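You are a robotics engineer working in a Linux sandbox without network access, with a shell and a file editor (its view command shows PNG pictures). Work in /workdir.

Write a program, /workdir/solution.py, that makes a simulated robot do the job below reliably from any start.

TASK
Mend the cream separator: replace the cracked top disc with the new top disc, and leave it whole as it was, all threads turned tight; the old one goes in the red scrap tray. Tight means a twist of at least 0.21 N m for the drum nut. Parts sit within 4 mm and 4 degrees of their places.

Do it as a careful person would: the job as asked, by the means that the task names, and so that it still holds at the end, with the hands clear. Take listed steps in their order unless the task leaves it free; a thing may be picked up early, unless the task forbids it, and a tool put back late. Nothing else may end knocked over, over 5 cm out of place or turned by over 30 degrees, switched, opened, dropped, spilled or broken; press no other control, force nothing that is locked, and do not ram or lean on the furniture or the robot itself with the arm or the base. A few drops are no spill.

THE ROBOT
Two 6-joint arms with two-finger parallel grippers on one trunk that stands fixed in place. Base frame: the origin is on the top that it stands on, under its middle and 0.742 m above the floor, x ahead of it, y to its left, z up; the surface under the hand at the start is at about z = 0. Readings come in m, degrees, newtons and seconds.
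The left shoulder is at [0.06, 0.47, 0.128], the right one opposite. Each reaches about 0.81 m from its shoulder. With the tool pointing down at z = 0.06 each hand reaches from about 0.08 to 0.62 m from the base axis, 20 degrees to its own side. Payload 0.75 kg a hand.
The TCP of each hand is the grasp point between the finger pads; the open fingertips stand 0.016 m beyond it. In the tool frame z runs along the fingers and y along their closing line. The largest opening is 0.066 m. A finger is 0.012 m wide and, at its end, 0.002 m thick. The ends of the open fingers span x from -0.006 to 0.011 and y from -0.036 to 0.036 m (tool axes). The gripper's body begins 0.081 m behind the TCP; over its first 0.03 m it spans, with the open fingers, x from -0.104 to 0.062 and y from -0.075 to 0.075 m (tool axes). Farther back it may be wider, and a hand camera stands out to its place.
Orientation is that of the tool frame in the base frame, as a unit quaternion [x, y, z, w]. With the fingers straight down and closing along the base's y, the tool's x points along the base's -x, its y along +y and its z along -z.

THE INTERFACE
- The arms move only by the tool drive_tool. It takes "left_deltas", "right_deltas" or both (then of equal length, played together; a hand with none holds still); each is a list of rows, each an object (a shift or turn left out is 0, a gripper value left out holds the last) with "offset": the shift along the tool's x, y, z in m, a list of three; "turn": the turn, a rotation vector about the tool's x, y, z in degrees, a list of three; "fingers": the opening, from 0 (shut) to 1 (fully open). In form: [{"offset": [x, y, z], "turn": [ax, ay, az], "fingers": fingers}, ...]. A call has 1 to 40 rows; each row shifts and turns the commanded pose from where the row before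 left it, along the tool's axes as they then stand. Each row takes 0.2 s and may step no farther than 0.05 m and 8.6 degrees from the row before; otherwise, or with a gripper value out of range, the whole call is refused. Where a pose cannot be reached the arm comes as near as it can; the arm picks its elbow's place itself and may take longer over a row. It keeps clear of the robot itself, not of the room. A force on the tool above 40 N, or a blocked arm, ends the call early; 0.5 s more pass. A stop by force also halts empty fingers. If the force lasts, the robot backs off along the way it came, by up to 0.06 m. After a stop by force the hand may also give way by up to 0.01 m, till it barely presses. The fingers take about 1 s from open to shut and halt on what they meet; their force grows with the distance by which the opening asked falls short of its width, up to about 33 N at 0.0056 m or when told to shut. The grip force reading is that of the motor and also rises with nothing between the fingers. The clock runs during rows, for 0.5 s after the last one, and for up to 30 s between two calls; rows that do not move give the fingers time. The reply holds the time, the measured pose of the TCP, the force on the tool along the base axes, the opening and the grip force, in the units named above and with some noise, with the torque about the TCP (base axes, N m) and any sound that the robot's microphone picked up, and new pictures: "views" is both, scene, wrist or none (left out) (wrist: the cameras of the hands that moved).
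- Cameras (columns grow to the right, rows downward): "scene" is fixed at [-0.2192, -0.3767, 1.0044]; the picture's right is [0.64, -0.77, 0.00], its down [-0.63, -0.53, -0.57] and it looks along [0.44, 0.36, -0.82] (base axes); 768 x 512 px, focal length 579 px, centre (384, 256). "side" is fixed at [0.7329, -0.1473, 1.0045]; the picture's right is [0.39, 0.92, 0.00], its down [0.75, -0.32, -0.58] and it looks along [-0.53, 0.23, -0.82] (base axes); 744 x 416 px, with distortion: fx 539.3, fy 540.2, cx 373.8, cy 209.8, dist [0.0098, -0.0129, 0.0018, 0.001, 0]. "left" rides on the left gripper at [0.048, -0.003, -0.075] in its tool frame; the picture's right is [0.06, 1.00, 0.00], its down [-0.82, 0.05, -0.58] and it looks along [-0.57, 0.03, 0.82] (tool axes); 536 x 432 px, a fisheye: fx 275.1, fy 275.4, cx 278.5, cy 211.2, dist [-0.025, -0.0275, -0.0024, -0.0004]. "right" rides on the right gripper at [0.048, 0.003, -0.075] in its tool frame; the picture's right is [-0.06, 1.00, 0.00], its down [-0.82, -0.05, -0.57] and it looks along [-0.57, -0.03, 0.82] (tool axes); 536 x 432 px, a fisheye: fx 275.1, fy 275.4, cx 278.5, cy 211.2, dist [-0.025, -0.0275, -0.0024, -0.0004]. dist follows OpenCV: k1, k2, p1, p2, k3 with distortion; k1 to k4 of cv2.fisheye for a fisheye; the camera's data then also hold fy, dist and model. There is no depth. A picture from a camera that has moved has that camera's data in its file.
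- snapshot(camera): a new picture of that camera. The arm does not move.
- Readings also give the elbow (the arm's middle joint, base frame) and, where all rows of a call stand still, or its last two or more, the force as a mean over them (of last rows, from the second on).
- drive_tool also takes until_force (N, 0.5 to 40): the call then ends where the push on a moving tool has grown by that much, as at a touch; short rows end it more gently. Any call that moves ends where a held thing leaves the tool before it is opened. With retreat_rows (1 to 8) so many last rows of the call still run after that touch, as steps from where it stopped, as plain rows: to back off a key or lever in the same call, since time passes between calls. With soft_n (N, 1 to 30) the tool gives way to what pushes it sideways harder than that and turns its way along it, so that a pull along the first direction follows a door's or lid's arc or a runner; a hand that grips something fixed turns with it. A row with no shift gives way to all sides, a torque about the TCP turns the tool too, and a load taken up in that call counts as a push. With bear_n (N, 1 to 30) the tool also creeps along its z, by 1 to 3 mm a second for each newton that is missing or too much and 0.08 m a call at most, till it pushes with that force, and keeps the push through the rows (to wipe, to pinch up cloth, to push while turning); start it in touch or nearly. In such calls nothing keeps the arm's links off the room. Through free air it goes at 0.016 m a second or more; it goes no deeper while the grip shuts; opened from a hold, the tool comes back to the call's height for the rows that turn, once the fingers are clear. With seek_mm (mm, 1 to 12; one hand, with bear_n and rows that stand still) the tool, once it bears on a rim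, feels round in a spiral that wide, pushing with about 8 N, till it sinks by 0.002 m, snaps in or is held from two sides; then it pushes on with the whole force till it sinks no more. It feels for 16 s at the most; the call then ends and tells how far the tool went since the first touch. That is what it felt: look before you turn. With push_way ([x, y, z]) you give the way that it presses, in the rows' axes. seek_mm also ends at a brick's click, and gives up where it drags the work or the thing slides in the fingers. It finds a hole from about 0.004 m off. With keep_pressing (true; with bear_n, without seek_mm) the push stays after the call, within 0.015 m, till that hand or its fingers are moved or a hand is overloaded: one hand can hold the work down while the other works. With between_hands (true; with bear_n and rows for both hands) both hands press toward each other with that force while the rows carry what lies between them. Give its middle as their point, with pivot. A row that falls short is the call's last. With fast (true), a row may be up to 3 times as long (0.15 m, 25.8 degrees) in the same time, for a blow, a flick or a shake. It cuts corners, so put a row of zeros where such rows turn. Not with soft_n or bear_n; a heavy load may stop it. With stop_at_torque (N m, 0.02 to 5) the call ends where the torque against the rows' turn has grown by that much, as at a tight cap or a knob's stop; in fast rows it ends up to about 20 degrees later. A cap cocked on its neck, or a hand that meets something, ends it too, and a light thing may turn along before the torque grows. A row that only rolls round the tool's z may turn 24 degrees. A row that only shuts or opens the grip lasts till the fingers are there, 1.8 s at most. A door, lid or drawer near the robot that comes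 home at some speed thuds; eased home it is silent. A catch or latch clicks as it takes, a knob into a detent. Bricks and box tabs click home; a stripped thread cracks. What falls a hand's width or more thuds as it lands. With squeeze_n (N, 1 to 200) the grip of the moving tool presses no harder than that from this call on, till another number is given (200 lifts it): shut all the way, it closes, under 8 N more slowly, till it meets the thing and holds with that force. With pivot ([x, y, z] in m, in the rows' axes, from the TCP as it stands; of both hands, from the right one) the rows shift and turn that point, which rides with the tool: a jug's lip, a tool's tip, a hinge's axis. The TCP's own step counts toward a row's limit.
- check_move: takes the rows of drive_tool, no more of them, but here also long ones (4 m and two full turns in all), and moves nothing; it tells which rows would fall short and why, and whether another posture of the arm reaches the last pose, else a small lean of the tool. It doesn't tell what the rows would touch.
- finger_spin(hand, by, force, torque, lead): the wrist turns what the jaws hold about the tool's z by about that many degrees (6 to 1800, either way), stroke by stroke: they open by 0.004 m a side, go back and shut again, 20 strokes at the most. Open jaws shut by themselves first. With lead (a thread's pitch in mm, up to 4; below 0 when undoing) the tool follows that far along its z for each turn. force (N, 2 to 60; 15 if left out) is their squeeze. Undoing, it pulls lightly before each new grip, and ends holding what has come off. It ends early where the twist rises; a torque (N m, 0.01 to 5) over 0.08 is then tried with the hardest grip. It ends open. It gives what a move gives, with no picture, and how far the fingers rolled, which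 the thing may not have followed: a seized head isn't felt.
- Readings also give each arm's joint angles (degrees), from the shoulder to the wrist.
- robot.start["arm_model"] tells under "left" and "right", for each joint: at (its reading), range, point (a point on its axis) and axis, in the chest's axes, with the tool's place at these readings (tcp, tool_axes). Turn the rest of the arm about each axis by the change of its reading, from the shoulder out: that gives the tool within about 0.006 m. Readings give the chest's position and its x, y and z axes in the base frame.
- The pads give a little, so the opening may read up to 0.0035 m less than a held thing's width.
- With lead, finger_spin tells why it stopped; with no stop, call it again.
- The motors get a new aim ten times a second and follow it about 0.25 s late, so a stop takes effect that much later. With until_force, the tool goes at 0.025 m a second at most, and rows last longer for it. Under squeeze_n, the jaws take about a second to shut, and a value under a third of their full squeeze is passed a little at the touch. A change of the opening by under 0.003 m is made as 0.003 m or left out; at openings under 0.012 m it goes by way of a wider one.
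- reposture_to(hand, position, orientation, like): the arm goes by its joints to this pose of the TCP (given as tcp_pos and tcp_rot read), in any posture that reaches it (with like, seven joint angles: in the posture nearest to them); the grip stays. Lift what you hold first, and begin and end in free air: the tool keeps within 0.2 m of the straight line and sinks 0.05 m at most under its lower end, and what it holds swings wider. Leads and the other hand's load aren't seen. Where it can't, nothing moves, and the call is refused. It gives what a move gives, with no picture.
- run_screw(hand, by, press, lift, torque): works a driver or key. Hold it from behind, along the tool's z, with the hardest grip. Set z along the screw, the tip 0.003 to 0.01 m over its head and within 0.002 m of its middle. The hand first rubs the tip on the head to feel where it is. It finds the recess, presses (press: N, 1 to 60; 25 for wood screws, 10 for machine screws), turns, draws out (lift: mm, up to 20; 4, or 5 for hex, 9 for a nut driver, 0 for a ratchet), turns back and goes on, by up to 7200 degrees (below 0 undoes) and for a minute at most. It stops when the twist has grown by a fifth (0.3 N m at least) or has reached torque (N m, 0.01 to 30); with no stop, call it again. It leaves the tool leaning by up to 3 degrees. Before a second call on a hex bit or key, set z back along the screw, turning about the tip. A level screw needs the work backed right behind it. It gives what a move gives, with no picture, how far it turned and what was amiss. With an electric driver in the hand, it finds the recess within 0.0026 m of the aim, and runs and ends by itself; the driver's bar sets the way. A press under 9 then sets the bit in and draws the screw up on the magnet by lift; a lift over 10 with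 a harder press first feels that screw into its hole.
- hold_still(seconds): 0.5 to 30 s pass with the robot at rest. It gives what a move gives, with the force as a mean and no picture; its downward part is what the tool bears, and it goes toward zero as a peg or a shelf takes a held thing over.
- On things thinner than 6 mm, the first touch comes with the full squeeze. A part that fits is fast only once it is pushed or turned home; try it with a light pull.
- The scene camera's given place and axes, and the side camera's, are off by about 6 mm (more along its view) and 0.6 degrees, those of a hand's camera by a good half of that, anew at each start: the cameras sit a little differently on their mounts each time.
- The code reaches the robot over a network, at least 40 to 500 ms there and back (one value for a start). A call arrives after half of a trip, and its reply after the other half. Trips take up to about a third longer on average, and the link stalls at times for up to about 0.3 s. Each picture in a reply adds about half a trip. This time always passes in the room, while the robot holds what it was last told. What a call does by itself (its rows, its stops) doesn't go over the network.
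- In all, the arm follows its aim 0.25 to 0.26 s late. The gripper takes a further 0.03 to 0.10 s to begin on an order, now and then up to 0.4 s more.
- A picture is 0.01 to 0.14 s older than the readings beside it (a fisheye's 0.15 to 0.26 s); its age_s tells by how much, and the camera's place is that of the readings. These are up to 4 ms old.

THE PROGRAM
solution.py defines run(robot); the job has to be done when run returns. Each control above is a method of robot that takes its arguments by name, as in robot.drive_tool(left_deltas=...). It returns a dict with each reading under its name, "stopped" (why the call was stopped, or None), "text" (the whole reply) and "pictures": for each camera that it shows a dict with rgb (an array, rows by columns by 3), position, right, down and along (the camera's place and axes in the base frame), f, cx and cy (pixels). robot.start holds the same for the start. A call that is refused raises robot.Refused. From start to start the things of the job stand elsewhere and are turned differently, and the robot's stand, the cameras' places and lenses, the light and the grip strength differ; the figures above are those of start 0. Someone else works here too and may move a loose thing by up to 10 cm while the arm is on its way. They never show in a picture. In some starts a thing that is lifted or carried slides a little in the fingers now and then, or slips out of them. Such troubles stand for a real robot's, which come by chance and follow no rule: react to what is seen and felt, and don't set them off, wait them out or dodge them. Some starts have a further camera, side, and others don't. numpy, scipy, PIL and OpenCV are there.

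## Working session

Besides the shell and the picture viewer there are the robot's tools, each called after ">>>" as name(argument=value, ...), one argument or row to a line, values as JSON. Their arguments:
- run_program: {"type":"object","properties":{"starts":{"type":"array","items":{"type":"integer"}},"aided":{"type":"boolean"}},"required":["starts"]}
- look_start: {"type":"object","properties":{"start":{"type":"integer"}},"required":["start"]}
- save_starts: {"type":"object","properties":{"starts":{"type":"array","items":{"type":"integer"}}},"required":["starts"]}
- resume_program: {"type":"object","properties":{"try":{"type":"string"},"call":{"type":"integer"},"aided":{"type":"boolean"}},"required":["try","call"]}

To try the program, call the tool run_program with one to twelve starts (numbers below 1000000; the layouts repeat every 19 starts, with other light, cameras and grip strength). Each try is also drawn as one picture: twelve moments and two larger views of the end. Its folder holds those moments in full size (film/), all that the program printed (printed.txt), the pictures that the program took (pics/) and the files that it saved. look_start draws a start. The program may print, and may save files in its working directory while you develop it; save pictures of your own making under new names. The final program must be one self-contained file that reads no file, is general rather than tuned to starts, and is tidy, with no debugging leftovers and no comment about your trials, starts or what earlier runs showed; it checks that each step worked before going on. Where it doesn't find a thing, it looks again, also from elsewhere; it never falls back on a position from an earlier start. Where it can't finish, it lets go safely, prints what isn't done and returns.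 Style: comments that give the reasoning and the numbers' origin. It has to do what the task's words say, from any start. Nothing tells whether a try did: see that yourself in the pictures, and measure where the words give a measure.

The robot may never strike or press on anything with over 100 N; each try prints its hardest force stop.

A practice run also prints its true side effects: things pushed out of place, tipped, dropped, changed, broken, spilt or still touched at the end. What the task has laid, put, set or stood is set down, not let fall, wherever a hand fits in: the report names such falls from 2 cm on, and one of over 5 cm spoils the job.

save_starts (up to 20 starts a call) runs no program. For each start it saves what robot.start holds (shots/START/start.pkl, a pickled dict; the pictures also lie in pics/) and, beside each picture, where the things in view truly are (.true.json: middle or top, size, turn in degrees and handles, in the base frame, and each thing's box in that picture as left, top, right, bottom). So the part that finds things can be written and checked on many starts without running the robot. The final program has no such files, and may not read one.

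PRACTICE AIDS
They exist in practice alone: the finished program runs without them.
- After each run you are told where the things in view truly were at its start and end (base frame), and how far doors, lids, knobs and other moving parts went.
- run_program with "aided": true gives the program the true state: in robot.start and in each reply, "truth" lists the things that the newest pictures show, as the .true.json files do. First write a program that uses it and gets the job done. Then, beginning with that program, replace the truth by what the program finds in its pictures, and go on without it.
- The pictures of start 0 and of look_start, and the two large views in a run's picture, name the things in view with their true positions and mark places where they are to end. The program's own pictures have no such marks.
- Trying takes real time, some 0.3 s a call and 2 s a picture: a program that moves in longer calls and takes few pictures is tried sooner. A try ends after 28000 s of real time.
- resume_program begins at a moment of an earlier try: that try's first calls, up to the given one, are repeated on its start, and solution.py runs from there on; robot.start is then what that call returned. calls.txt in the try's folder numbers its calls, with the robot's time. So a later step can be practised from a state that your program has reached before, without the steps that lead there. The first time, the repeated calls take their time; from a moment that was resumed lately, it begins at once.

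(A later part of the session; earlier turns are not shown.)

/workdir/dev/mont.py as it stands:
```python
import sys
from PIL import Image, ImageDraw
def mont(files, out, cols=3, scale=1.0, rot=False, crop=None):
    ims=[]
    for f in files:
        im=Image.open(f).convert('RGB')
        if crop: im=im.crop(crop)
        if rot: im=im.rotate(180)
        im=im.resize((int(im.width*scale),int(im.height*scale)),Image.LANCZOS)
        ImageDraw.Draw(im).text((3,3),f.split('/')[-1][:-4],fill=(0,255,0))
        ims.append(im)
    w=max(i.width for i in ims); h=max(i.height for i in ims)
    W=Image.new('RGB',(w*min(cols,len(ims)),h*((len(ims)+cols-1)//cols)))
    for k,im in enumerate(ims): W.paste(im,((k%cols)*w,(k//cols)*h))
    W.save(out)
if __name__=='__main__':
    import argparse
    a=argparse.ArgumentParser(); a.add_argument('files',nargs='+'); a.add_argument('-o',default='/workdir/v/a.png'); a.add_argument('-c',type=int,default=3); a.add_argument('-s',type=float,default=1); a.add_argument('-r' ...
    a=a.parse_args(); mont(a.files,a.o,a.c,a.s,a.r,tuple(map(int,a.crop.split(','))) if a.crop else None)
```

View /workdir/v/a.png

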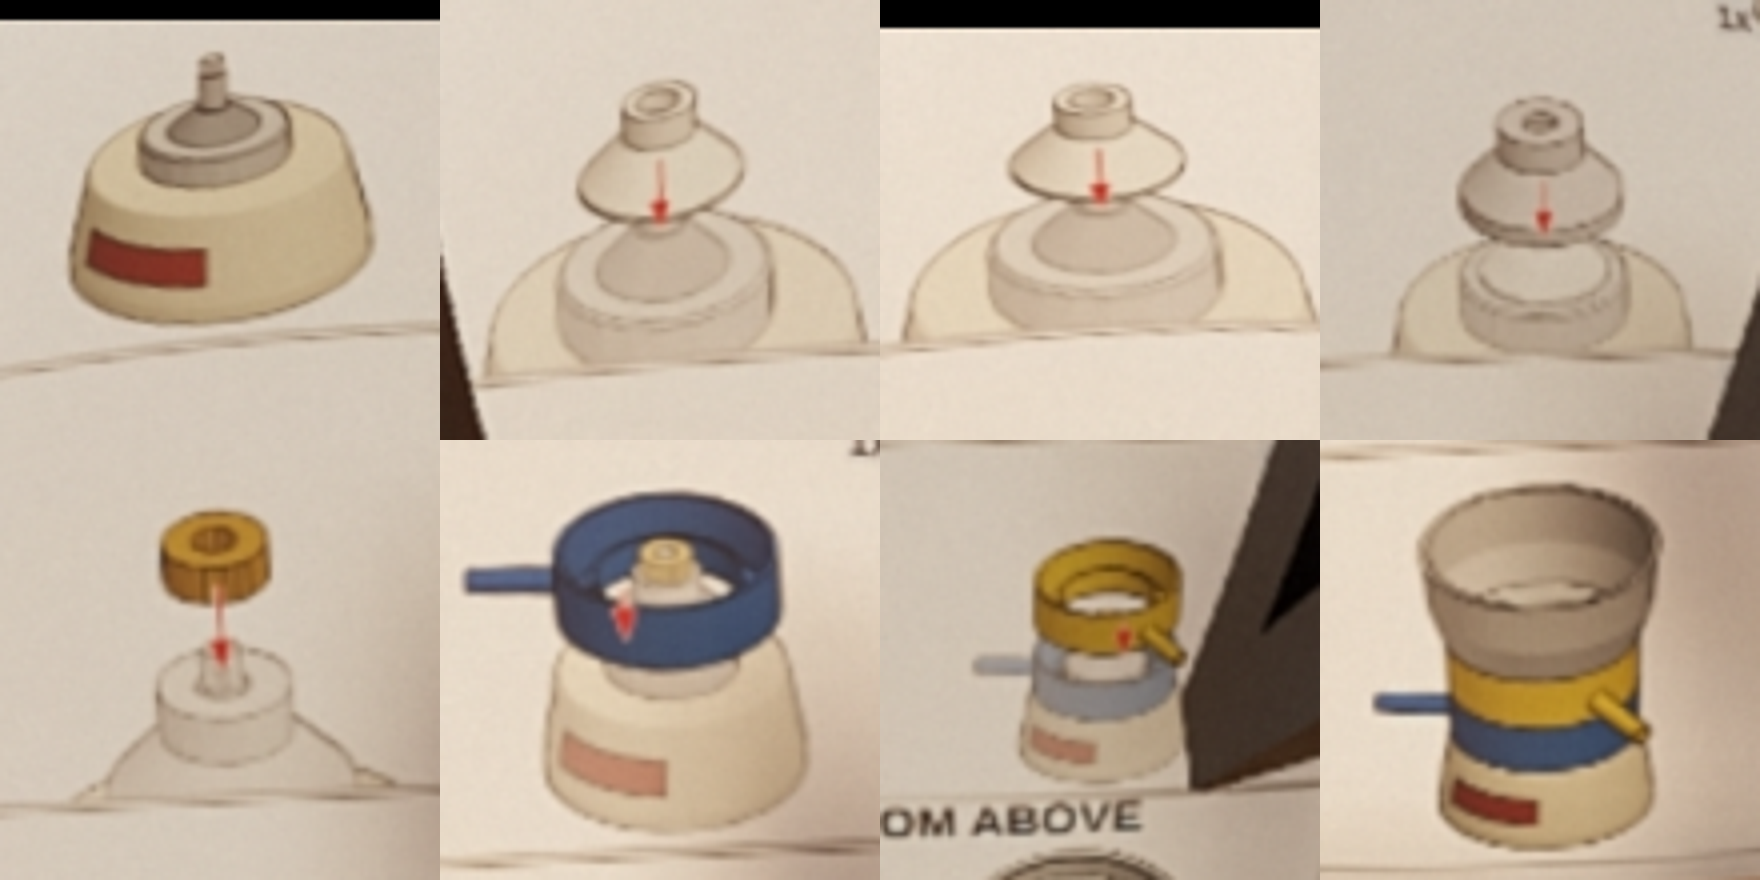

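```bash
cd /workdir/dev; cat > vis0.py <<'EOF'
import numpy as np, cv2, json
from scipy.spatial.transform import Rotation as Rot
from scipy.optimize import least_squares
np.set_printoptions(precision=4, suppress=True, linewidth=200)
def pose(R=None, p=(0,0,0)):
    T=np.eye(4); T[:3,3]=p
    if R is not None: T[:3,:3]=R
    return T
def rv(v): return Rot.from_rotvec(v).as_matrix()
def inv(T): return pose(T[:3,:3].T, -T[:3,:3].T@T[:3,3])
def app(T,P): return np.asarray(P)@T[:3,:3].T+T[:3,3]
class Pic:
    def __init__(s,d):
        s.rgb=d['rgb']; R=np.array([d['right'],d['down'],d['along']],float).T
        u,_,vt=np.linalg.svd(R); s.T=pose(u@vt,d['position'])
        s.f=np.array([d['f'],d.get('fy',d['f'])]); s.c=np.array([d['cx'],d['cy']])-0.5
        s.model=d.get('model'); s.k=np.array(d.get('dist',[0]*5),float)
    def px(s,P):
        P=np.atleast_2d(P)
        if s.model=='fisheye':
            r=np.hypot(P[:,0],P[:,1])+1e-12; t=np.arctan2(r,P[:,2]); t=np.minimum(t,1.35); t2=t*t; k=s.k
            xy=P[:,:2]*(t*(1+t2*(k[0]+t2*(k[1]+t2*(k[2]+t2*k[3]))))/r)[:,None]
        else:
            x,y=(P[:,:2]/np.maximum(P[:,2:],1e-3)).T; r2=x*x+y*y; k=s.k
            g=1+r2*(k[0]+r2*(k[1]+r2*k[4]))
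            xy=np.c_[x*g+2*k[2]*x*y+k[3]*(r2+2*x*x), y*g+k[2]*(r2+2*y*y)+2*k[3]*x*y]
        return xy*s.f+s.c
    def ray(s,uv):
        uv=np.atleast_2d(np.array(uv,float)); K=np.array([[s.f[0],0,s.c[0]],[0,s.f[1],s.c[1]],[0,0,1]])
        xy=(cv2.fisheye.undistortPoints(uv[:,None],K,s.k[:4]) if s.model=='fisheye' else cv2.undistortPoints(uv[:,None],K,s.k))[:,0]
        d=np.c_[xy,np.ones(len(xy))]; return d/np.linalg.norm(d,axis=1)[:,None]
def load(path):
    path=path[:-4] if path.endswith('.png') else path
    d=json.load(open(path+'.json')); d['rgb']=cv2.imread(path+'.png')[:,:,::-1].copy(); return Pic(d)
def circ(r,z,n=90,c=(0,0)):
    a=np.linspace(0,2*np.pi,n,endpoint=False); return np.c_[c[0]+r*np.cos(a),c[1]+r*np.sin(a),np.full(n,z)]
def show(pic,pts,S=2,col=(0,255,0),im=None):
    if im is None: im=cv2.resize(pic.rgb,None,fx=S,fy=S,interpolation=cv2.INTER_CUBIC)
    for u,v in pts: cv2.circle(im,(int(round((u+.5)*S-.5)),int(round((v+.5)*S-.5))),1,col,-1)
    return im
def save(ims,cols=2,out='/workdir/v/a.png',flip=False):
    h=max(i.shape[0] for i in ims); w=max(i.shape[1] for i in ims)
    W=np.zeros((h*((len(ims)+cols-1)//cols),w*min(cols,len(ims)),3),np.uint8)
    for k,i in enumerate(ims):
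        if flip: i=i[::-1,::-1]
        W[k//cols*h:k//cols*h+i.shape[0],k%cols*w:k%cols*w+i.shape[1]]=i
    cv2.imwrite(out,W[:,:,::-1])
EOF
python3 -c "
from vis0 import *
ims=[]
for n in ['016_right','019_right','020_right','026_right']:
    p=load('../runs/002_start0/pics/'+n); c=(0.305,-0.005)
    P=np.vstack([circ(r,z,c=c) for r,z in [(0.076,0.23),(0.063,0.162),(0.063,0.122),(0.063,0.082),(0.074,0.012)]]+[circ(0.028,0.008,30,(0.127,-0.126))]+[np.c_[np.full(60,0.145),np.linspace(-.385,.375,60),np.full(60,0.012)]])
    im=show(p,p.px(app(inv(p.T),P)),S=1.5)
    cam=pose(np.array([[-0.06,1,0],[-0.82,-0.05,-0.57],[-0.57,-0.03,0.82]]).T,[0.048,0.003,-0.075])
    tips=np.array([[x,y,z] for x in (-0.006,0,0.006) for y in (-0.033,0.033) for z in (0,0.016)])
    show(p,p.px(app(inv(cam),tips)),S=1.5,col=(255,0,0),im=im)
    ims.append(im)
save(ims,flip=True)
"
```

```text
(no output)
```

View /workdir/v/a.png

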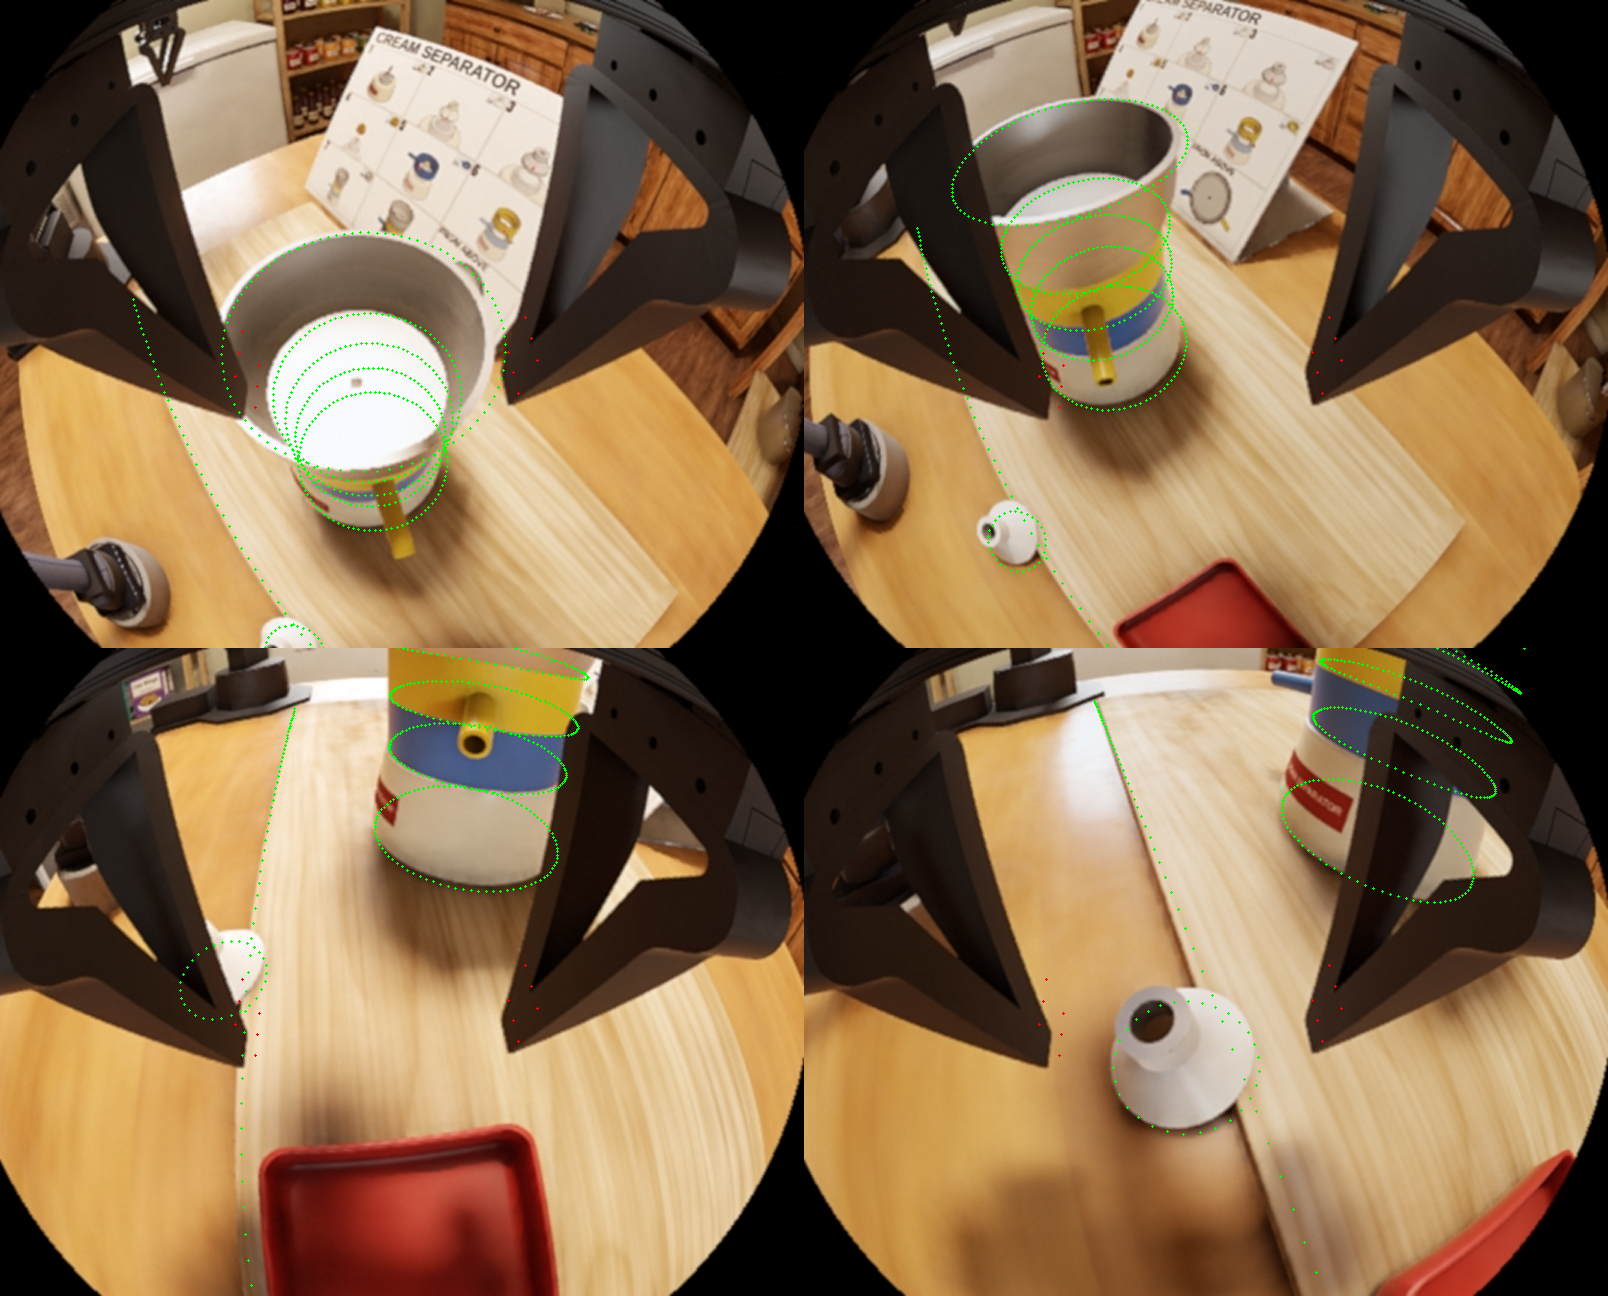

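```bash
cd /workdir/dev; cat > base1.py <<'EOF'
import numpy as np, cv2, time, os, pickle
from scipy.spatial.transform import Rotation as Rot
np.set_printoptions(precision=4, suppress=True, linewidth=200)
def down(yaw=0.0, pitch=0.0, roll=0.0):
    return Rot.from_euler('z', yaw, degrees=True) * Rot.from_euler('y', -pitch, degrees=True) * Rot.from_euler('x', roll, degrees=True) * Rot.from_quat([0, 1, 0, 0])
def pol(r, a, z=0): return np.array([r*np.cos(np.radians(a)), r*np.sin(np.radians(a)), z])
LOG=[]
def tr(r):
    return '; '.join('%s %s y%s t%s'%(t['name'],t['centre'],t['yaw'],t['tilt']) for t in r.get('truth',[]) if 'centre' in t and not any(k in t['name'] for k in ('leaflet','board','tray')))
class Arm:
    def __init__(s, robot, side):
        s.robot, s.side = robot, side
        s.take(robot.start)
        s.cp, s.cR = s.p.copy(), s.R
    def take(s, r):
        s.r = r
        s.p = np.array(r[s.side + '_tcp_pos']); s.R = Rot.from_quat(r[s.side + '_tcp_rot'])
        s.q = np.array(r[s.side + '_joint angles']); s.F = np.array(r[s.side + '_wrist_force']); s.T = np.array(r[s.side + '_wrist_torque'])
        s.opening = r[s.side + '_opening']; s.gf=r[s.side+'_grasp_force']
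        LOG.append(dict(r, side=s.side)); pickle.dump(LOG[-1], open('log.pkl','ab'))
        return r
    def rows(s, p, R, step=0.03, ang=7.0, fingers=None):
        n = int(max(1, np.ceil(np.linalg.norm(p - s.cp) / step), np.ceil(np.degrees((s.cR.inv() * R).magnitude()) / ang)))
        dp = (p - s.cp) / n; dr = (s.cR.inv() * R).as_rotvec() / n
        out = []; cur = s.cR
        for i in range(n):
            row = dict(offset=[float(v) for v in cur.inv().apply(dp)], turn=[float(v) for v in np.degrees(dr)])
            if fingers is not None: row['fingers'] = fingers
            out.append(row); cur = cur * Rot.from_rotvec(dr)
        return out
    def extra(s, r):
        return [l for l in r['text'].split('\n') if not l.startswith(('clock','left_','right_','chest','right joints','left joints'))]
    def say(s, what, p=None, R=None):
        p = s.cp if p is None else p; R = s.cR if R is None else R; r=s.r
        print('%d %.0fs'%(len(LOG),r['clock']), s.side[0], what, p.round(3), 'err', ((s.p - p) * 1000).round(1), np.degrees((s.R * R.inv()).as_rotvec()).round(1), 'F', s.F, 'T', s.T, 'op', s.opening, s.gf, r['stopped'] or '', s.extra(r) or '')
    def go(s, p, R=None, step=0.03, ang=7.0, fingers=None, still=0, quiet=False, **kw):
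        p = np.array(p, float); R = s.cR if R is None else R
        rows = s.rows(p, R, step, ang, fingers) + [{} if fingers is None else {'fingers': fingers}] * still
        for i in range(0, len(rows), 40):
            r = s.take(s.robot.drive_tool(**{s.side + '_deltas': rows[i:i + 40]}, **kw))
        s.cp, s.cR = p, R
        if not quiet: s.say('go')
        if r['stopped']: s.cp, s.cR = s.p.copy(), s.R
        return r
    def to(s, p, R=None, n=3, tol=0.001, views='none', **kw):
        """closed loop on the readings"""
        p = np.array(p, float); R = s.R if R is None else R
        s.go(p, R, still=1, quiet=True, **kw)
        for i in range(n):
            if np.linalg.norm(s.p-p)<tol and (s.R*R.inv()).magnitude()<0.008: break
            s.go(s.cp+(p-s.p), R*s.R.inv()*s.cR, still=1, quiet=True)
        if views!='none': s.go(s.cp, still=1, views=views, quiet=True)
        s.say('to%d'%i, p, R)
        if views!='none': print('    ', tr(s.r))
        return s.r
    def by(s, d, **kw): return s.go(s.cp+np.array(d), **kw)
    def grip(s, f, **kw):
        r=s.take(s.robot.drive_tool(**{s.side + '_deltas': [{'fingers':f},{},{}]}, **kw)); s.say('grip'); return r
def snap(robot,*cams):
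    for c in cams:
        r=robot.snapshot(camera=c); pickle.dump(dict(r,side=None), open('log.pkl','ab'))
    print('    ', tr(r))
EOF
cat > e2.py <<'EOF'
def run(robot):
    L, R = Arm(robot, 'left'), Arm(robot, 'right')
    C = np.array([0.305, -0.005, 0])
    # side views with the left camera
    L.to([0.3, 0.25, 0.15], down(-88, 35), views='wrist')
    L.to([0.3, 0.18, 0.17], down(-88, 45), views='wrist')
    L.to([0.2, 0.16, 0.12], down(-60, 45), views='wrist')
    L.to([0.2, 0.2, 0.2], down(-60, 30), views='wrist')
    R.to(C + pol(0.074, -118, 0.27), down(-28), views='both', fingers=0.5)
    R.to(C + pol(0.074, -118, 0.245), down(-28), views='wrist', step=0.01)
    R.to(C + pol(0.073, -118, 0.225), down(-28), views='wrist', step=0.01)
    snap(robot, 'left')
    R.grip(0, views='wrist')
    snap(robot, 'left')
    R.by([0, 0, 0.015], step=0.005, still=2, views='wrist')
    snap(robot, 'left')
    R.by([0, 0, 0.02], step=0.005, still=2, views='both')
    snap(robot, 'left')
    R.by([0.09, -0.2, 0.0], step=0.015, still=2, views='both')
    L.to([0.28, 0.08, 0.22], down(-62, 10), views='wrist')
    L.to([0.29, 0.03, 0.20], down(-62, 10), views='wrist')
    L.to([0.25, 0.12, 0.22], down(-62, 30), views='wrist')
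    R.by([0, 0, -0.13], step=0.015, still=2, views='both')
    R.by([0, 0, -0.05], step=0.004, until_force=5, views='both')
    R.by([0, 0, 0], still=2)
    R.grip(0.5, views='both')
    R.by([0, 0, 0.06], step=0.01, still=2, views='both')
    print(tr(R.r))
EOF
cat base1.py e2.py > ../solution.py
```

```text
(no output)
```

>>> run_program(
  starts=[0],
  aided=true,
)

```text
start 0: the program ran to its end; ended at 82 s after 51 calls; force stops 0; side effects: none; picture: runs/003_start0/film.png
truly, at the start (base frame, m): new top disc middle [0.127, -0.126, 0.024], turned 156.0 degrees; skim milk spout middle [0.296, 0.019, 0.102], turned 110.0 degrees; cream spout middle [0.296, -0.029, 0.139], turned -110.0 degrees; milk bowl middle [0.305, -0.005, 0.193], turned -90.0 degrees; scrap top [0.22, -0.3, 0.016], turned -90.0 degrees; red scrap tray middle [0.22, -0.3, 0.026], turned -90.0 degrees; separator base middle [0.305, -0.005, 0.084], turned -90.0 degrees; separator board middle [0.305, -0.005, 0.006], turned -90.0 degrees; separator leaflet middle [0.575, 0.215, 0.133], turned -90.0 degrees
truly, at the end (base frame, m): new top disc middle [0.127, -0.126, 0.024], turned 156.0 degrees; drum hood middle [0.305, -0.005, 0.123], turned -90.0 degrees; skim milk spout middle [0.296, 0.019, 0.102], turned 110.0 degrees; cream spout middle [0.295, -0.032, 0.139], turned -111.0 degrees; milk bowl middle [0.394, -0.21, 0.05], turned -92.0 degrees; drum nut middle [0.305, -0.005, 0.15], turned -90.0 degrees; scrap top [0.22, -0.3, 0.016], turned -90.0 degrees; red scrap tray middle [0.22, -0.3, 0.026], turned -90.0 degrees; separator base middle [0.305, -0.005, 0.084], turned -90.0 degrees; separator board middle [0.305, -0.005, 0.006], turned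 -90.0 degrees; separator leaflet middle [0.575, 0.215, 0.133], turned -90.0 degrees
t0; separator base [0.305, -0.005, 0.084] y-90.0 t0
32 52s r go [ 0.36  -0.271  0.265] err [ 2.9  1.2 -5.5] [-0.7  1.   0.1] F [ 3.1  2.2 -0.3] T [-0.17  0.11 -0.02] op 0.0029 32.5  
35 56s l to1 [0.28 0.08 0.22] err [ 0.1 -1.   0.1] [ 0.4 -0.  -0.2] F [-1.2  2.  -1.2] T [-0.07 -0.04 -0.03] op 0.066 0.1  
     new top disc [0.127, -0.126, 0.024] y156.0 t16; drum hood [0.305, -0.005, 0.123] y-90.0 t0; skim milk spout [0.296, 0.019, 0.102] y110.0 t0; cream spout [0.295, -0.032, 0.139] y-111.0 t0; milk bowl [0.396, -0.21, 0.221] y-92.0 t6; drum nut [0.305, -0.005, 0.15] y-90.0 t0; separator base [0.305, -0.005, 0.084] y-90.0 t0
40 63s l to2 [0.29 0.03 0.2 ] err [ 0.5 -0.7 -2.3] [ 0.1 -0.1  0.2] F [ 1.8 -1.7  2.6] T [0.02 0.02 0.04] op 0.066 0.0  
     new top disc [0.127, -0.126, 0.024] y156.0 t16; drum hood [0.305, -0.005, 0.123] y-90.0 t0; skim milk spout [0.296, 0.019, 0.102] y110.0 t0; cream spout [0.295, -0.032, 0.139] y-111.0 t0; milk bowl [0.395, -0.21, 0.221] y-92.0 t6; drum nut [0.305, -0.005, 0.15] y-90.0 t0; separator base [0.305, -0.005, 0.084] y-90.0 t0
44 68s l to2 [0.25 0.12 0.22] err [0.6 0.  0.9] [-0.4  0.1  0.1] F [ 0.5 -1.2  0.2] T [ 0.1  -0.01  0.01] op 0.066 0.1  
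     new top disc [0.127, -0.126, 0.024] y156.0 t16; drum hood [0.305, -0.005, 0.123] y-90.0 t0; skim milk spout [0.296, 0.019, 0.102] y110.0 t0; cream spout [0.295, -0.032, 0.139] y-111.0 t0; milk bowl [0.395, -0.211, 0.222] y-92.0 t6; drum nut [0.305, -0.005, 0.15] y-90.0 t0; separator base [0.305, -0.005, 0.084] y-90.0 t0
45 72s r go [ 0.36  -0.271  0.135] err [ 0.4 -0.7  4. ] [ 0.2 -0.2 -0.1] F [ 0.2 -0.5  0. ] T [-0.13  0.1   0.01] op 0.0029 33.1  
46 75s r go [ 0.36  -0.271  0.085] err [ 0.9 -0.1  4.9] [ 0.3 -0.3 -0.1] F [ 1.  -0.2 -0.8] T [-0.07  0.01  0.  ] op 0.0029 33.2  
47 77s r go [ 0.36  -0.271  0.085] err [ 0.7 -0.2  4.5] [ 0.2 -0.2 -0.1] F [0.9 0.4 1.1] T [-0.04  0.04  0.01] op 0.0029 32.7  
48 79s r grip [ 0.36  -0.271  0.085] err [ 0.3 -0.2  4.1] [ 0.2 -0.2 -0.1] F [ 0.  -0.2  0.4] T [-0.03  0.07  0.02] op 0.0329 0.0  
49 82s r go [ 0.36  -0.271  0.145] err [-2.2 -2.  -6.6] [-0.5  1.2  0.1] F [-1.   0.3 -1.7] T [ 0.07 -0.07  0.  ] op 0.0329 0.1  
new top disc [0.127, -0.126, 0.024] y156.0 t16; drum hood [0.305, -0.005, 0.123] y-90.0 t0; skim milk spout [0.296, 0.019, 0.102] y110.0 t0; cream spout [0.295, -0.032, 0.139] y-111.0 t0; milk bowl [0.394, -0.21, 0.05] y-92.0 t0; drum nut [0.305, -0.005, 0.15] y-90.0 t0; separator base [0.305, -0.005, 0.084] y-90.0 t0
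```

```bash
cd /workdir/runs/003_start0; grep -v '^    ' printed.txt | head -14| cut -c1-200; grep -o 'cream spout[^;]*; milk bowl[^;]*' printed.txt | tail -9; ls pics/*.png | tr '\n' ' '; cd pics; python3 /workdir/dev/mont.py $(ls *_left.png | tail -n +2 | sed -n '2p;3p;5p;8p;9p;10p') $(ls *_right.png | sed -n '4p;5p;7p') -r -s 1.1
```

```text
5 6s l to1 [0.3  0.25 0.15] err [-0.1 -0.3 -0.4] [ 0.  -0.  -0.2] F [0.1 0.4 1.2] T [ 0.01  0.06 -0.06] op 0.066 0.1  
8 10s l to1 [0.3  0.18 0.17] err [-0.3 -0.1 -0.2] [-0.   0.1  0.2] F [-1.2  1.3  0. ] T [ 0.03  0.05 -0.08] op 0.066 0.1  
12 16s l to2 [0.2  0.16 0.12] err [0.  0.3 0. ] [ 0.1 -0.2 -0. ] F [-0.1 -2.3  0. ] T [0.08 0.01 0.01] op 0.066 0.0  
17 23s l to2 [0.2 0.2 0.2] err [ 2.  -0.6  2.5] [-0.3 -0.3  0.2] F [ 1.4 -1.3 -0.1] T [0.06 0.08 0.  ] op 0.066 0.1  
20 28s r to1 [ 0.27 -0.07  0.27] err [-0.1  0.3 -0.1] [-0.2  0.1 -0. ] F [-2.5 -2.9 -0.8] T [-0.04  0.04  0.05] op 0.033 0.0  
23 32s r to1 [ 0.27  -0.07   0.245] err [-0.1  0.2  0.2] [ 0.1 -0.1 -0.1] F [2.8 4.3 2.3] T [-0.11  0.02 -0.02] op 0.033 0.0  
28 39s r to2 [ 0.271 -0.069  0.225] err [-0.6  0.2 -1.3] [-0.2  0.3  0.1] F [ 0.   1.1 -1.1] T [ 0.09 -0.06  0.02] op 0.033 0.0  
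29 41s r grip [ 0.27  -0.071  0.23 ] err [-0.3  2.5 -5.5] [-0.8  0.1  0.4] F [1.  3.8 1.2] T [ 0.18 -0.03  0.06] op 0.0034 33.3  
30 44s r go [ 0.27  -0.071  0.245] err [-1.6  0.1 -7.3] [-1.   0.2  0.3] F [-1.1 -3.4 -3.6] T [0.   0.07 0.  ] op 0.0029 32.9  
31 47s r go [ 0.27  -0.071  0.265] err [-1.7 -0.8 -2. ] [-0.4 -0.1  0.3] F [-2.5 -3.1 -4.1] T [0.01 0.01 0.02] op 0.0029 33.0  
32 52s r go [ 0.36  -0.271  0.265] err [ 2.9  1.2 -5.5] [-0.7  1.   0.1] F [ 3.1  2.2 -0.3] T [-0.17  0.11 -0.02] op 0.0029 32.5  
35 56s l to1 [0.28 0.08 0.22] err [ 0.1 -1.   0.1] [ 0.4 -0.  -0.2] F [-1.2  2.  -1.2] T [-0.07 -0.04 -0.03] op 0.066 0.1  
40 63s l to2 [0.29 0.03 0.2 ] err [ 0.5 -0.7 -2.3] [ 0.1 -0.1  0.2] F [ 1.8 -1.7  2.6] T [0.02 0.02 0.04] op 0.066 0.0  
44 68s l to2 [0.25 0.12 0.22] err [0.6 0.  0.9] [-0.4  0.1  0.1] F [ 0.5 -1.2  0.2] T [ 0.1  -0.01  0.01] op 0.066 0.1  
cream spout [0.296, -0.029, 0.139] y-110.0 t0; milk bowl [0.305, -0.005, 0.193] y-90.0 t0
cream spout [0.296, -0.029, 0.139] y-110.0 t0; milk bowl [0.305, -0.005, 0.193] y-90.0 t0
cream spout [0.296, -0.03, 0.139] y-111.0 t0; milk bowl [0.305, -0.007, 0.193] y-91.0 t0
cream spout [0.295, -0.032, 0.139] y-111.0 t0; milk bowl [0.304, -0.011, 0.2] y-92.0 t5
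cream spout [0.295, -0.032, 0.139] y-111.0 t0; milk bowl [0.304, -0.012, 0.227] y-92.0 t4
cream spout [0.295, -0.032, 0.139] y-111.0 t0; milk bowl [0.396, -0.21, 0.221] y-92.0 t6
cream spout [0.295, -0.032, 0.139] y-111.0 t0; milk bowl [0.395, -0.21, 0.221] y-92.0 t6
cream spout [0.295, -0.032, 0.139] y-111.0 t0; milk bowl [0.395, -0.211, 0.222] y-92.0 t6
cream spout [0.295, -0.032, 0.139] y-111.0 t0; milk bowl [0.394, -0.21, 0.05] y-92.0 t0
pics/000_left.png pics/000_right.png pics/000_scene.png pics/000_side.png pics/003_left.png pics/007_left.png pics/012_left.png pics/018_left.png pics/022_right.png pics/022_scene.png pics/025_right.png pics/031_right.png pics/033_left.png pics/034_right.png pics/035_left.png pics/036_right.png pics/037_left.png pics/039_right.png pics/039_scene.png pics/040_left.png pics/041_right.png pics/041_scene.png pics/044_left.png pics/050_left.png pics/055_left.png pics/056_right.png pics/056_scene.png pics/057_right.png pics/057_scene.png pics/059_right.png pics/059_scene.png pics/060_right.png pics/060_scene.png 
```

View /workdir/v/a.png

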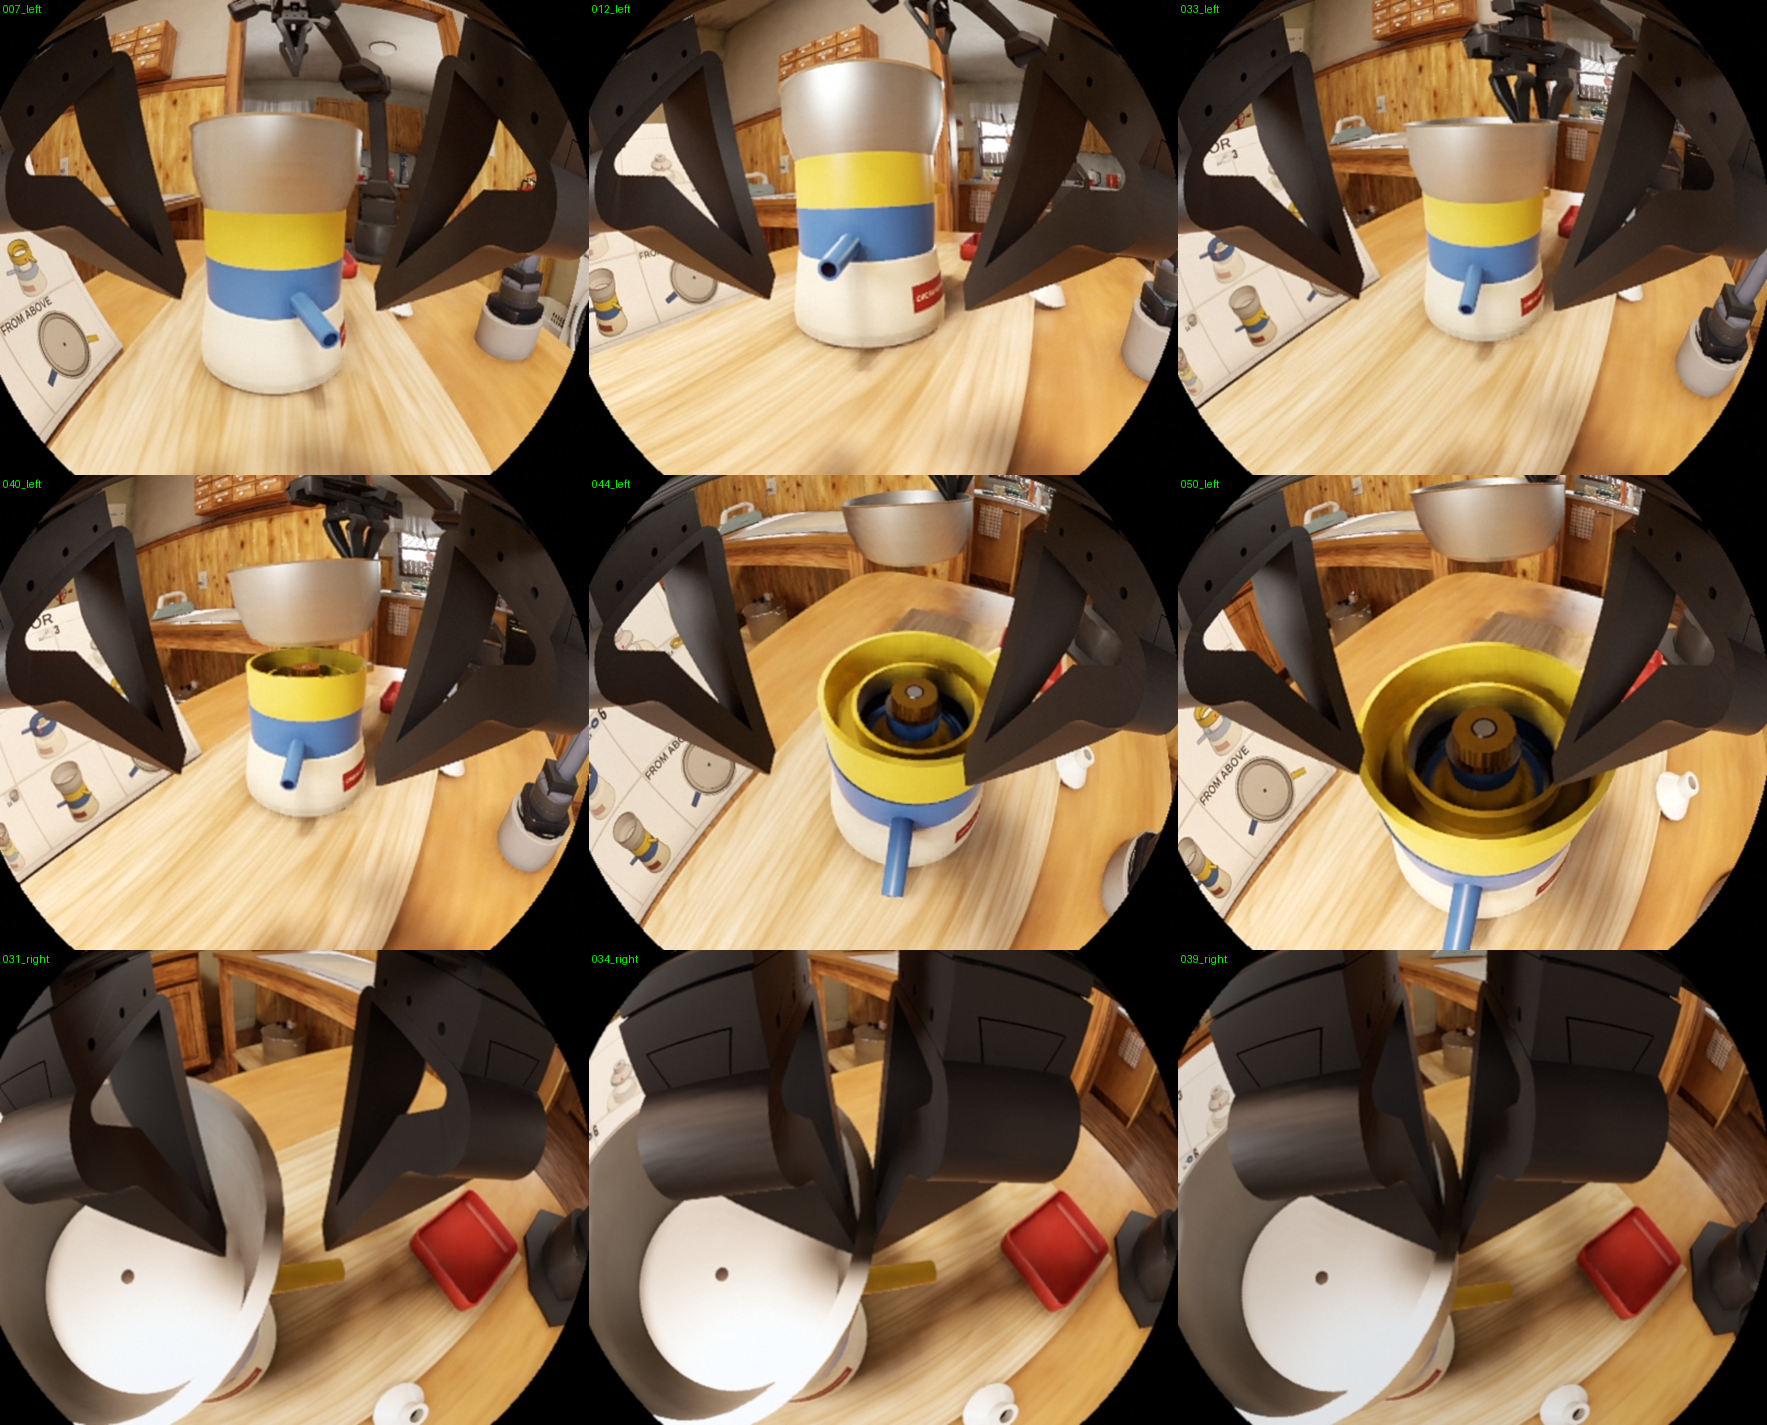

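```bash
cd /workdir/dev; tail -2 ../runs/003_start0/calls.txt; cat > e3.py <<'EOF'
def run(robot):
    L, R = Arm(robot, 'left'), Arm(robot, 'right')
    C = np.array([0.305, -0.005, 0])
    R.to([0.3, -0.3, 0.22], down(30), fingers=1)
    R.to([0.26, -0.16, 0.2], down(70, 30), views='wrist')
    L.to(C + pol(0.061, 118, 0.21), down(28), views='wrist', fingers=0.3)
    L.to(C + pol(0.061, 118, 0.185), down(28), views='wrist', step=0.01)
    L.to(C + pol(0.061, 118, 0.160), down(28), views='wrist', step=0.01)
    snap(robot, 'right')
    L.grip(0, views='wrist')
    snap(robot, 'right')
    L.by([0, 0, 0.025], step=0.005, still=2, views='wrist')
    snap(robot, 'right')
    L.by([0, 0, 0.04], step=0.005, still=2, views='both')
    snap(robot, 'right')
    L.by([0.08, 0.30, 0.0], step=0.015, still=2, views='both')
    R.to([0.28, -0.08, 0.20], down(70, 10), views='wrist')
    R.to([0.295, -0.03, 0.19], down(70, 10), views='wrist')
    R.to([0.26, -0.14, 0.16], down(70, 30), views='wrist')
    L.by([0, 0, -0.14], step=0.015, still=2, views='both')
    L.by([0, 0, -0.04], step=0.004, until_force=5, views='both')
    L.grip(0.3, views='both')
    L.by([0, 0, 0.06], step=0.01, still=2, views='both')
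    L.by([0, 0, 0.10], step=0.03)
    L.to(C + pol(0.061, 150, 0.19), down(60), views='wrist', fingers=0.3)
    L.to(C + pol(0.061, 150, 0.145), down(60), views='wrist', step=0.01)
    L.to(C + pol(0.061, 150, 0.120), down(60), views='wrist', step=0.01)
    L.grip(0, views='wrist')
    snap(robot, 'right')
    L.by([0, 0, 0.025], step=0.005, still=2, views='wrist')
    snap(robot, 'right')
    L.by([0, 0, 0.075], step=0.005, still=2, views='both')
    snap(robot, 'right')
    L.by([-0.07, 0.2, 0.0], step=0.015, still=2, views='both')
    L.by([0, 0, -0.14], step=0.015, still=2, views='both')
    L.by([0, 0, -0.04], step=0.004, until_force=5, views='both')
    L.grip(0.3, views='both')
    L.by([0, 0, 0.06], step=0.01, still=2, views='both')
    L.by([0, 0, 0.08], step=0.03)
    R.to([0.28, -0.08, 0.13], down(70, 45), views='wrist')
    R.to([0.28, -0.08, 0.18], down(70, 10), views='wrist')
    R.to([0.295, -0.03, 0.19], down(70, 10), views='wrist')
    R.to([0.305, -0.005, 0.185], down(62, 0), views='wrist')
    L.to([0.26, 0.09, 0.14], down(-62, 45), views='wrist', fingers=1)
    print([t for t in L.r['truth'] if 'drum' in t['name']])
EOF
cat base1.py e3.py > ../solution.py
```

```text
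50 78.9 s drive_tool
51 81.8 s drive_tool
```

>>> resume_program(
  try="003_start0",
  call=51,
  aided=true,
)

```text
start 0: the program ran to its end; ended at 243 s after 96 calls; force stops 0; side effects: none; picture: runs/004_start0/film.png
truly, at the start (base frame, m): new top disc middle [0.127, -0.126, 0.024], turned 156.0 degrees; skim milk spout middle [0.296, 0.019, 0.102], turned 110.0 degrees; cream spout middle [0.296, -0.029, 0.139], turned -110.0 degrees; milk bowl middle [0.305, -0.005, 0.193], turned -90.0 degrees; scrap top [0.22, -0.3, 0.016], turned -90.0 degrees; red scrap tray middle [0.22, -0.3, 0.026], turned -90.0 degrees; separator base middle [0.305, -0.005, 0.084], turned -90.0 degrees; separator board middle [0.305, -0.005, 0.006], turned -90.0 degrees; separator leaflet middle [0.575, 0.215, 0.133], turned -90.0 degrees
truly, at the end (base frame, m): new top disc middle [0.126, -0.126, 0.024], turned 156.0 degrees; drum hood middle [0.305, -0.005, 0.123], turned -90.0 degrees; skim milk spout middle [0.23, 0.221, 0.032], turned 113.0 degrees; cream spout middle [0.374, 0.268, 0.036], turned -109.0 degrees; milk bowl middle [0.394, -0.21, 0.05], turned -92.0 degrees; drum nut middle [0.305, -0.005, 0.15], turned -90.0 degrees; scrap top [0.22, -0.3, 0.016], turned -90.0 degrees; separator base middle [0.305, -0.005, 0.084], turned -90.0 degrees; separator board middle [0.305, -0.005, 0.006], turned -90.0 degrees; separator leaflet middle [0.575, 0.215, 0.133], turned -90.0 degrees; red scrap tray middle [0.22, -0.3, 0.026], turned -90.0 degrees
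err [ 0.1 -2.  -3. ] [-0.7  0.   0. ] F [ 0.3 -0.3 -0.1] T [ 0.06 -0.06 -0.04] op 0.0659 0.1  
     new top disc [0.126, -0.126, 0.024] y156.0 t16; drum hood [0.305, -0.005, 0.123] y-90.0 t0; skim milk spout [0.23, 0.221, 0.032] y113.0 t0; cream spout [0.374, 0.268, 0.036] y-109.0 t0; milk bowl [0.394, -0.21, 0.05] y-92.0 t0; drum nut [0.305, -0.005, 0.15] y-90.0 t0; separator base [0.305, -0.005, 0.084] y-90.0 t0
76 220s r to2 [ 0.28 -0.08  0.18] err [1.1 0.1 1. ] [ 0.1  0.  -0. ] F [-1.2 -1.1  0.6] T [ 0.05 -0.03  0.03] op 0.0659 0.1  
     new top disc [0.126, -0.126, 0.024] y156.0 t16; drum hood [0.305, -0.005, 0.123] y-90.0 t0; skim milk spout [0.23, 0.221, 0.032] y113.0 t0; cream spout [0.374, 0.268, 0.036] y-109.0 t0; milk bowl [0.394, -0.21, 0.05] y-92.0 t0; drum nut [0.305, -0.005, 0.15] y-90.0 t0; separator base [0.305, -0.005, 0.084] y-90.0 t0
81 226s r to2 [ 0.295 -0.03   0.19 ] err [ 0.5  0.5 -1.5] [-0.2  0.2 -0. ] F [0.9 0.7 0.7] T [-0.06  0.01  0.  ] op 0.0659 0.1  
     new top disc [0.126, -0.126, 0.024] y156.0 t16; drum hood [0.305, -0.005, 0.123] y-90.0 t0; skim milk spout [0.23, 0.221, 0.032] y113.0 t0; cream spout [0.374, 0.268, 0.036] y-109.0 t0; milk bowl [0.394, -0.21, 0.05] y-92.0 t0; drum nut [0.305, -0.005, 0.15] y-90.0 t0; separator base [0.305, -0.005, 0.084] y-90.0 t0
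86 233s r to2 [ 0.305 -0.005  0.185] err [-1.  -0.2 -4.5] [-0.6  0.3  0. ] F [-0.3  0.2 -1. ] T [0.04 0.   0.01] op 0.0659 0.0  
     new top disc [0.126, -0.126, 0.024] y156.0 t16; drum hood [0.305, -0.005, 0.123] y-90.0 t0; skim milk spout [0.23, 0.221, 0.032] y113.0 t0; cream spout [0.374, 0.268, 0.036] y-109.0 t0; milk bowl [0.394, -0.21, 0.05] y-92.0 t0; drum nut [0.305, -0.005, 0.15] y-90.0 t0; separator base [0.305, -0.005, 0.084] y-90.0 t0
91 243s l to2 [0.26 0.09 0.14] err [ 0.3  0.5 -1.7] [0.2 0.4 0.2] F [-0.5  1.5  0.5] T [-0.01  0.01 -0.01] op 0.0659 0.0  
     new top disc [0.126, -0.126, 0.024] y156.0 t16; drum hood [0.305, -0.005, 0.123] y-90.0 t0; skim milk spout [0.23, 0.221, 0.032] y113.0 t0; cream spout [0.374, 0.268, 0.036] y-109.0 t0; milk bowl [0.394, -0.21, 0.05] y-92.0 t0; drum nut [0.305, -0.005, 0.15] y-90.0 t0; separator base [0.305, -0.005, 0.084] y-90.0 t0
[{'name': 'drum hood', 'centre': [0.305, -0.005, 0.123], 'size': [0.072, 0.072, 0.042], 'yaw': -90.0, 'tilt': 0, 'foot_top_z': [0.102, 0.144]}, {'name': 'drum nut', 'centre': [0.305, -0.005, 0.15], 'size': [0.03, 0.03, 0.012], 'yaw': -90.0, 'tilt': 0, 'foot_top_z': [0.144, 0.156]}]
```

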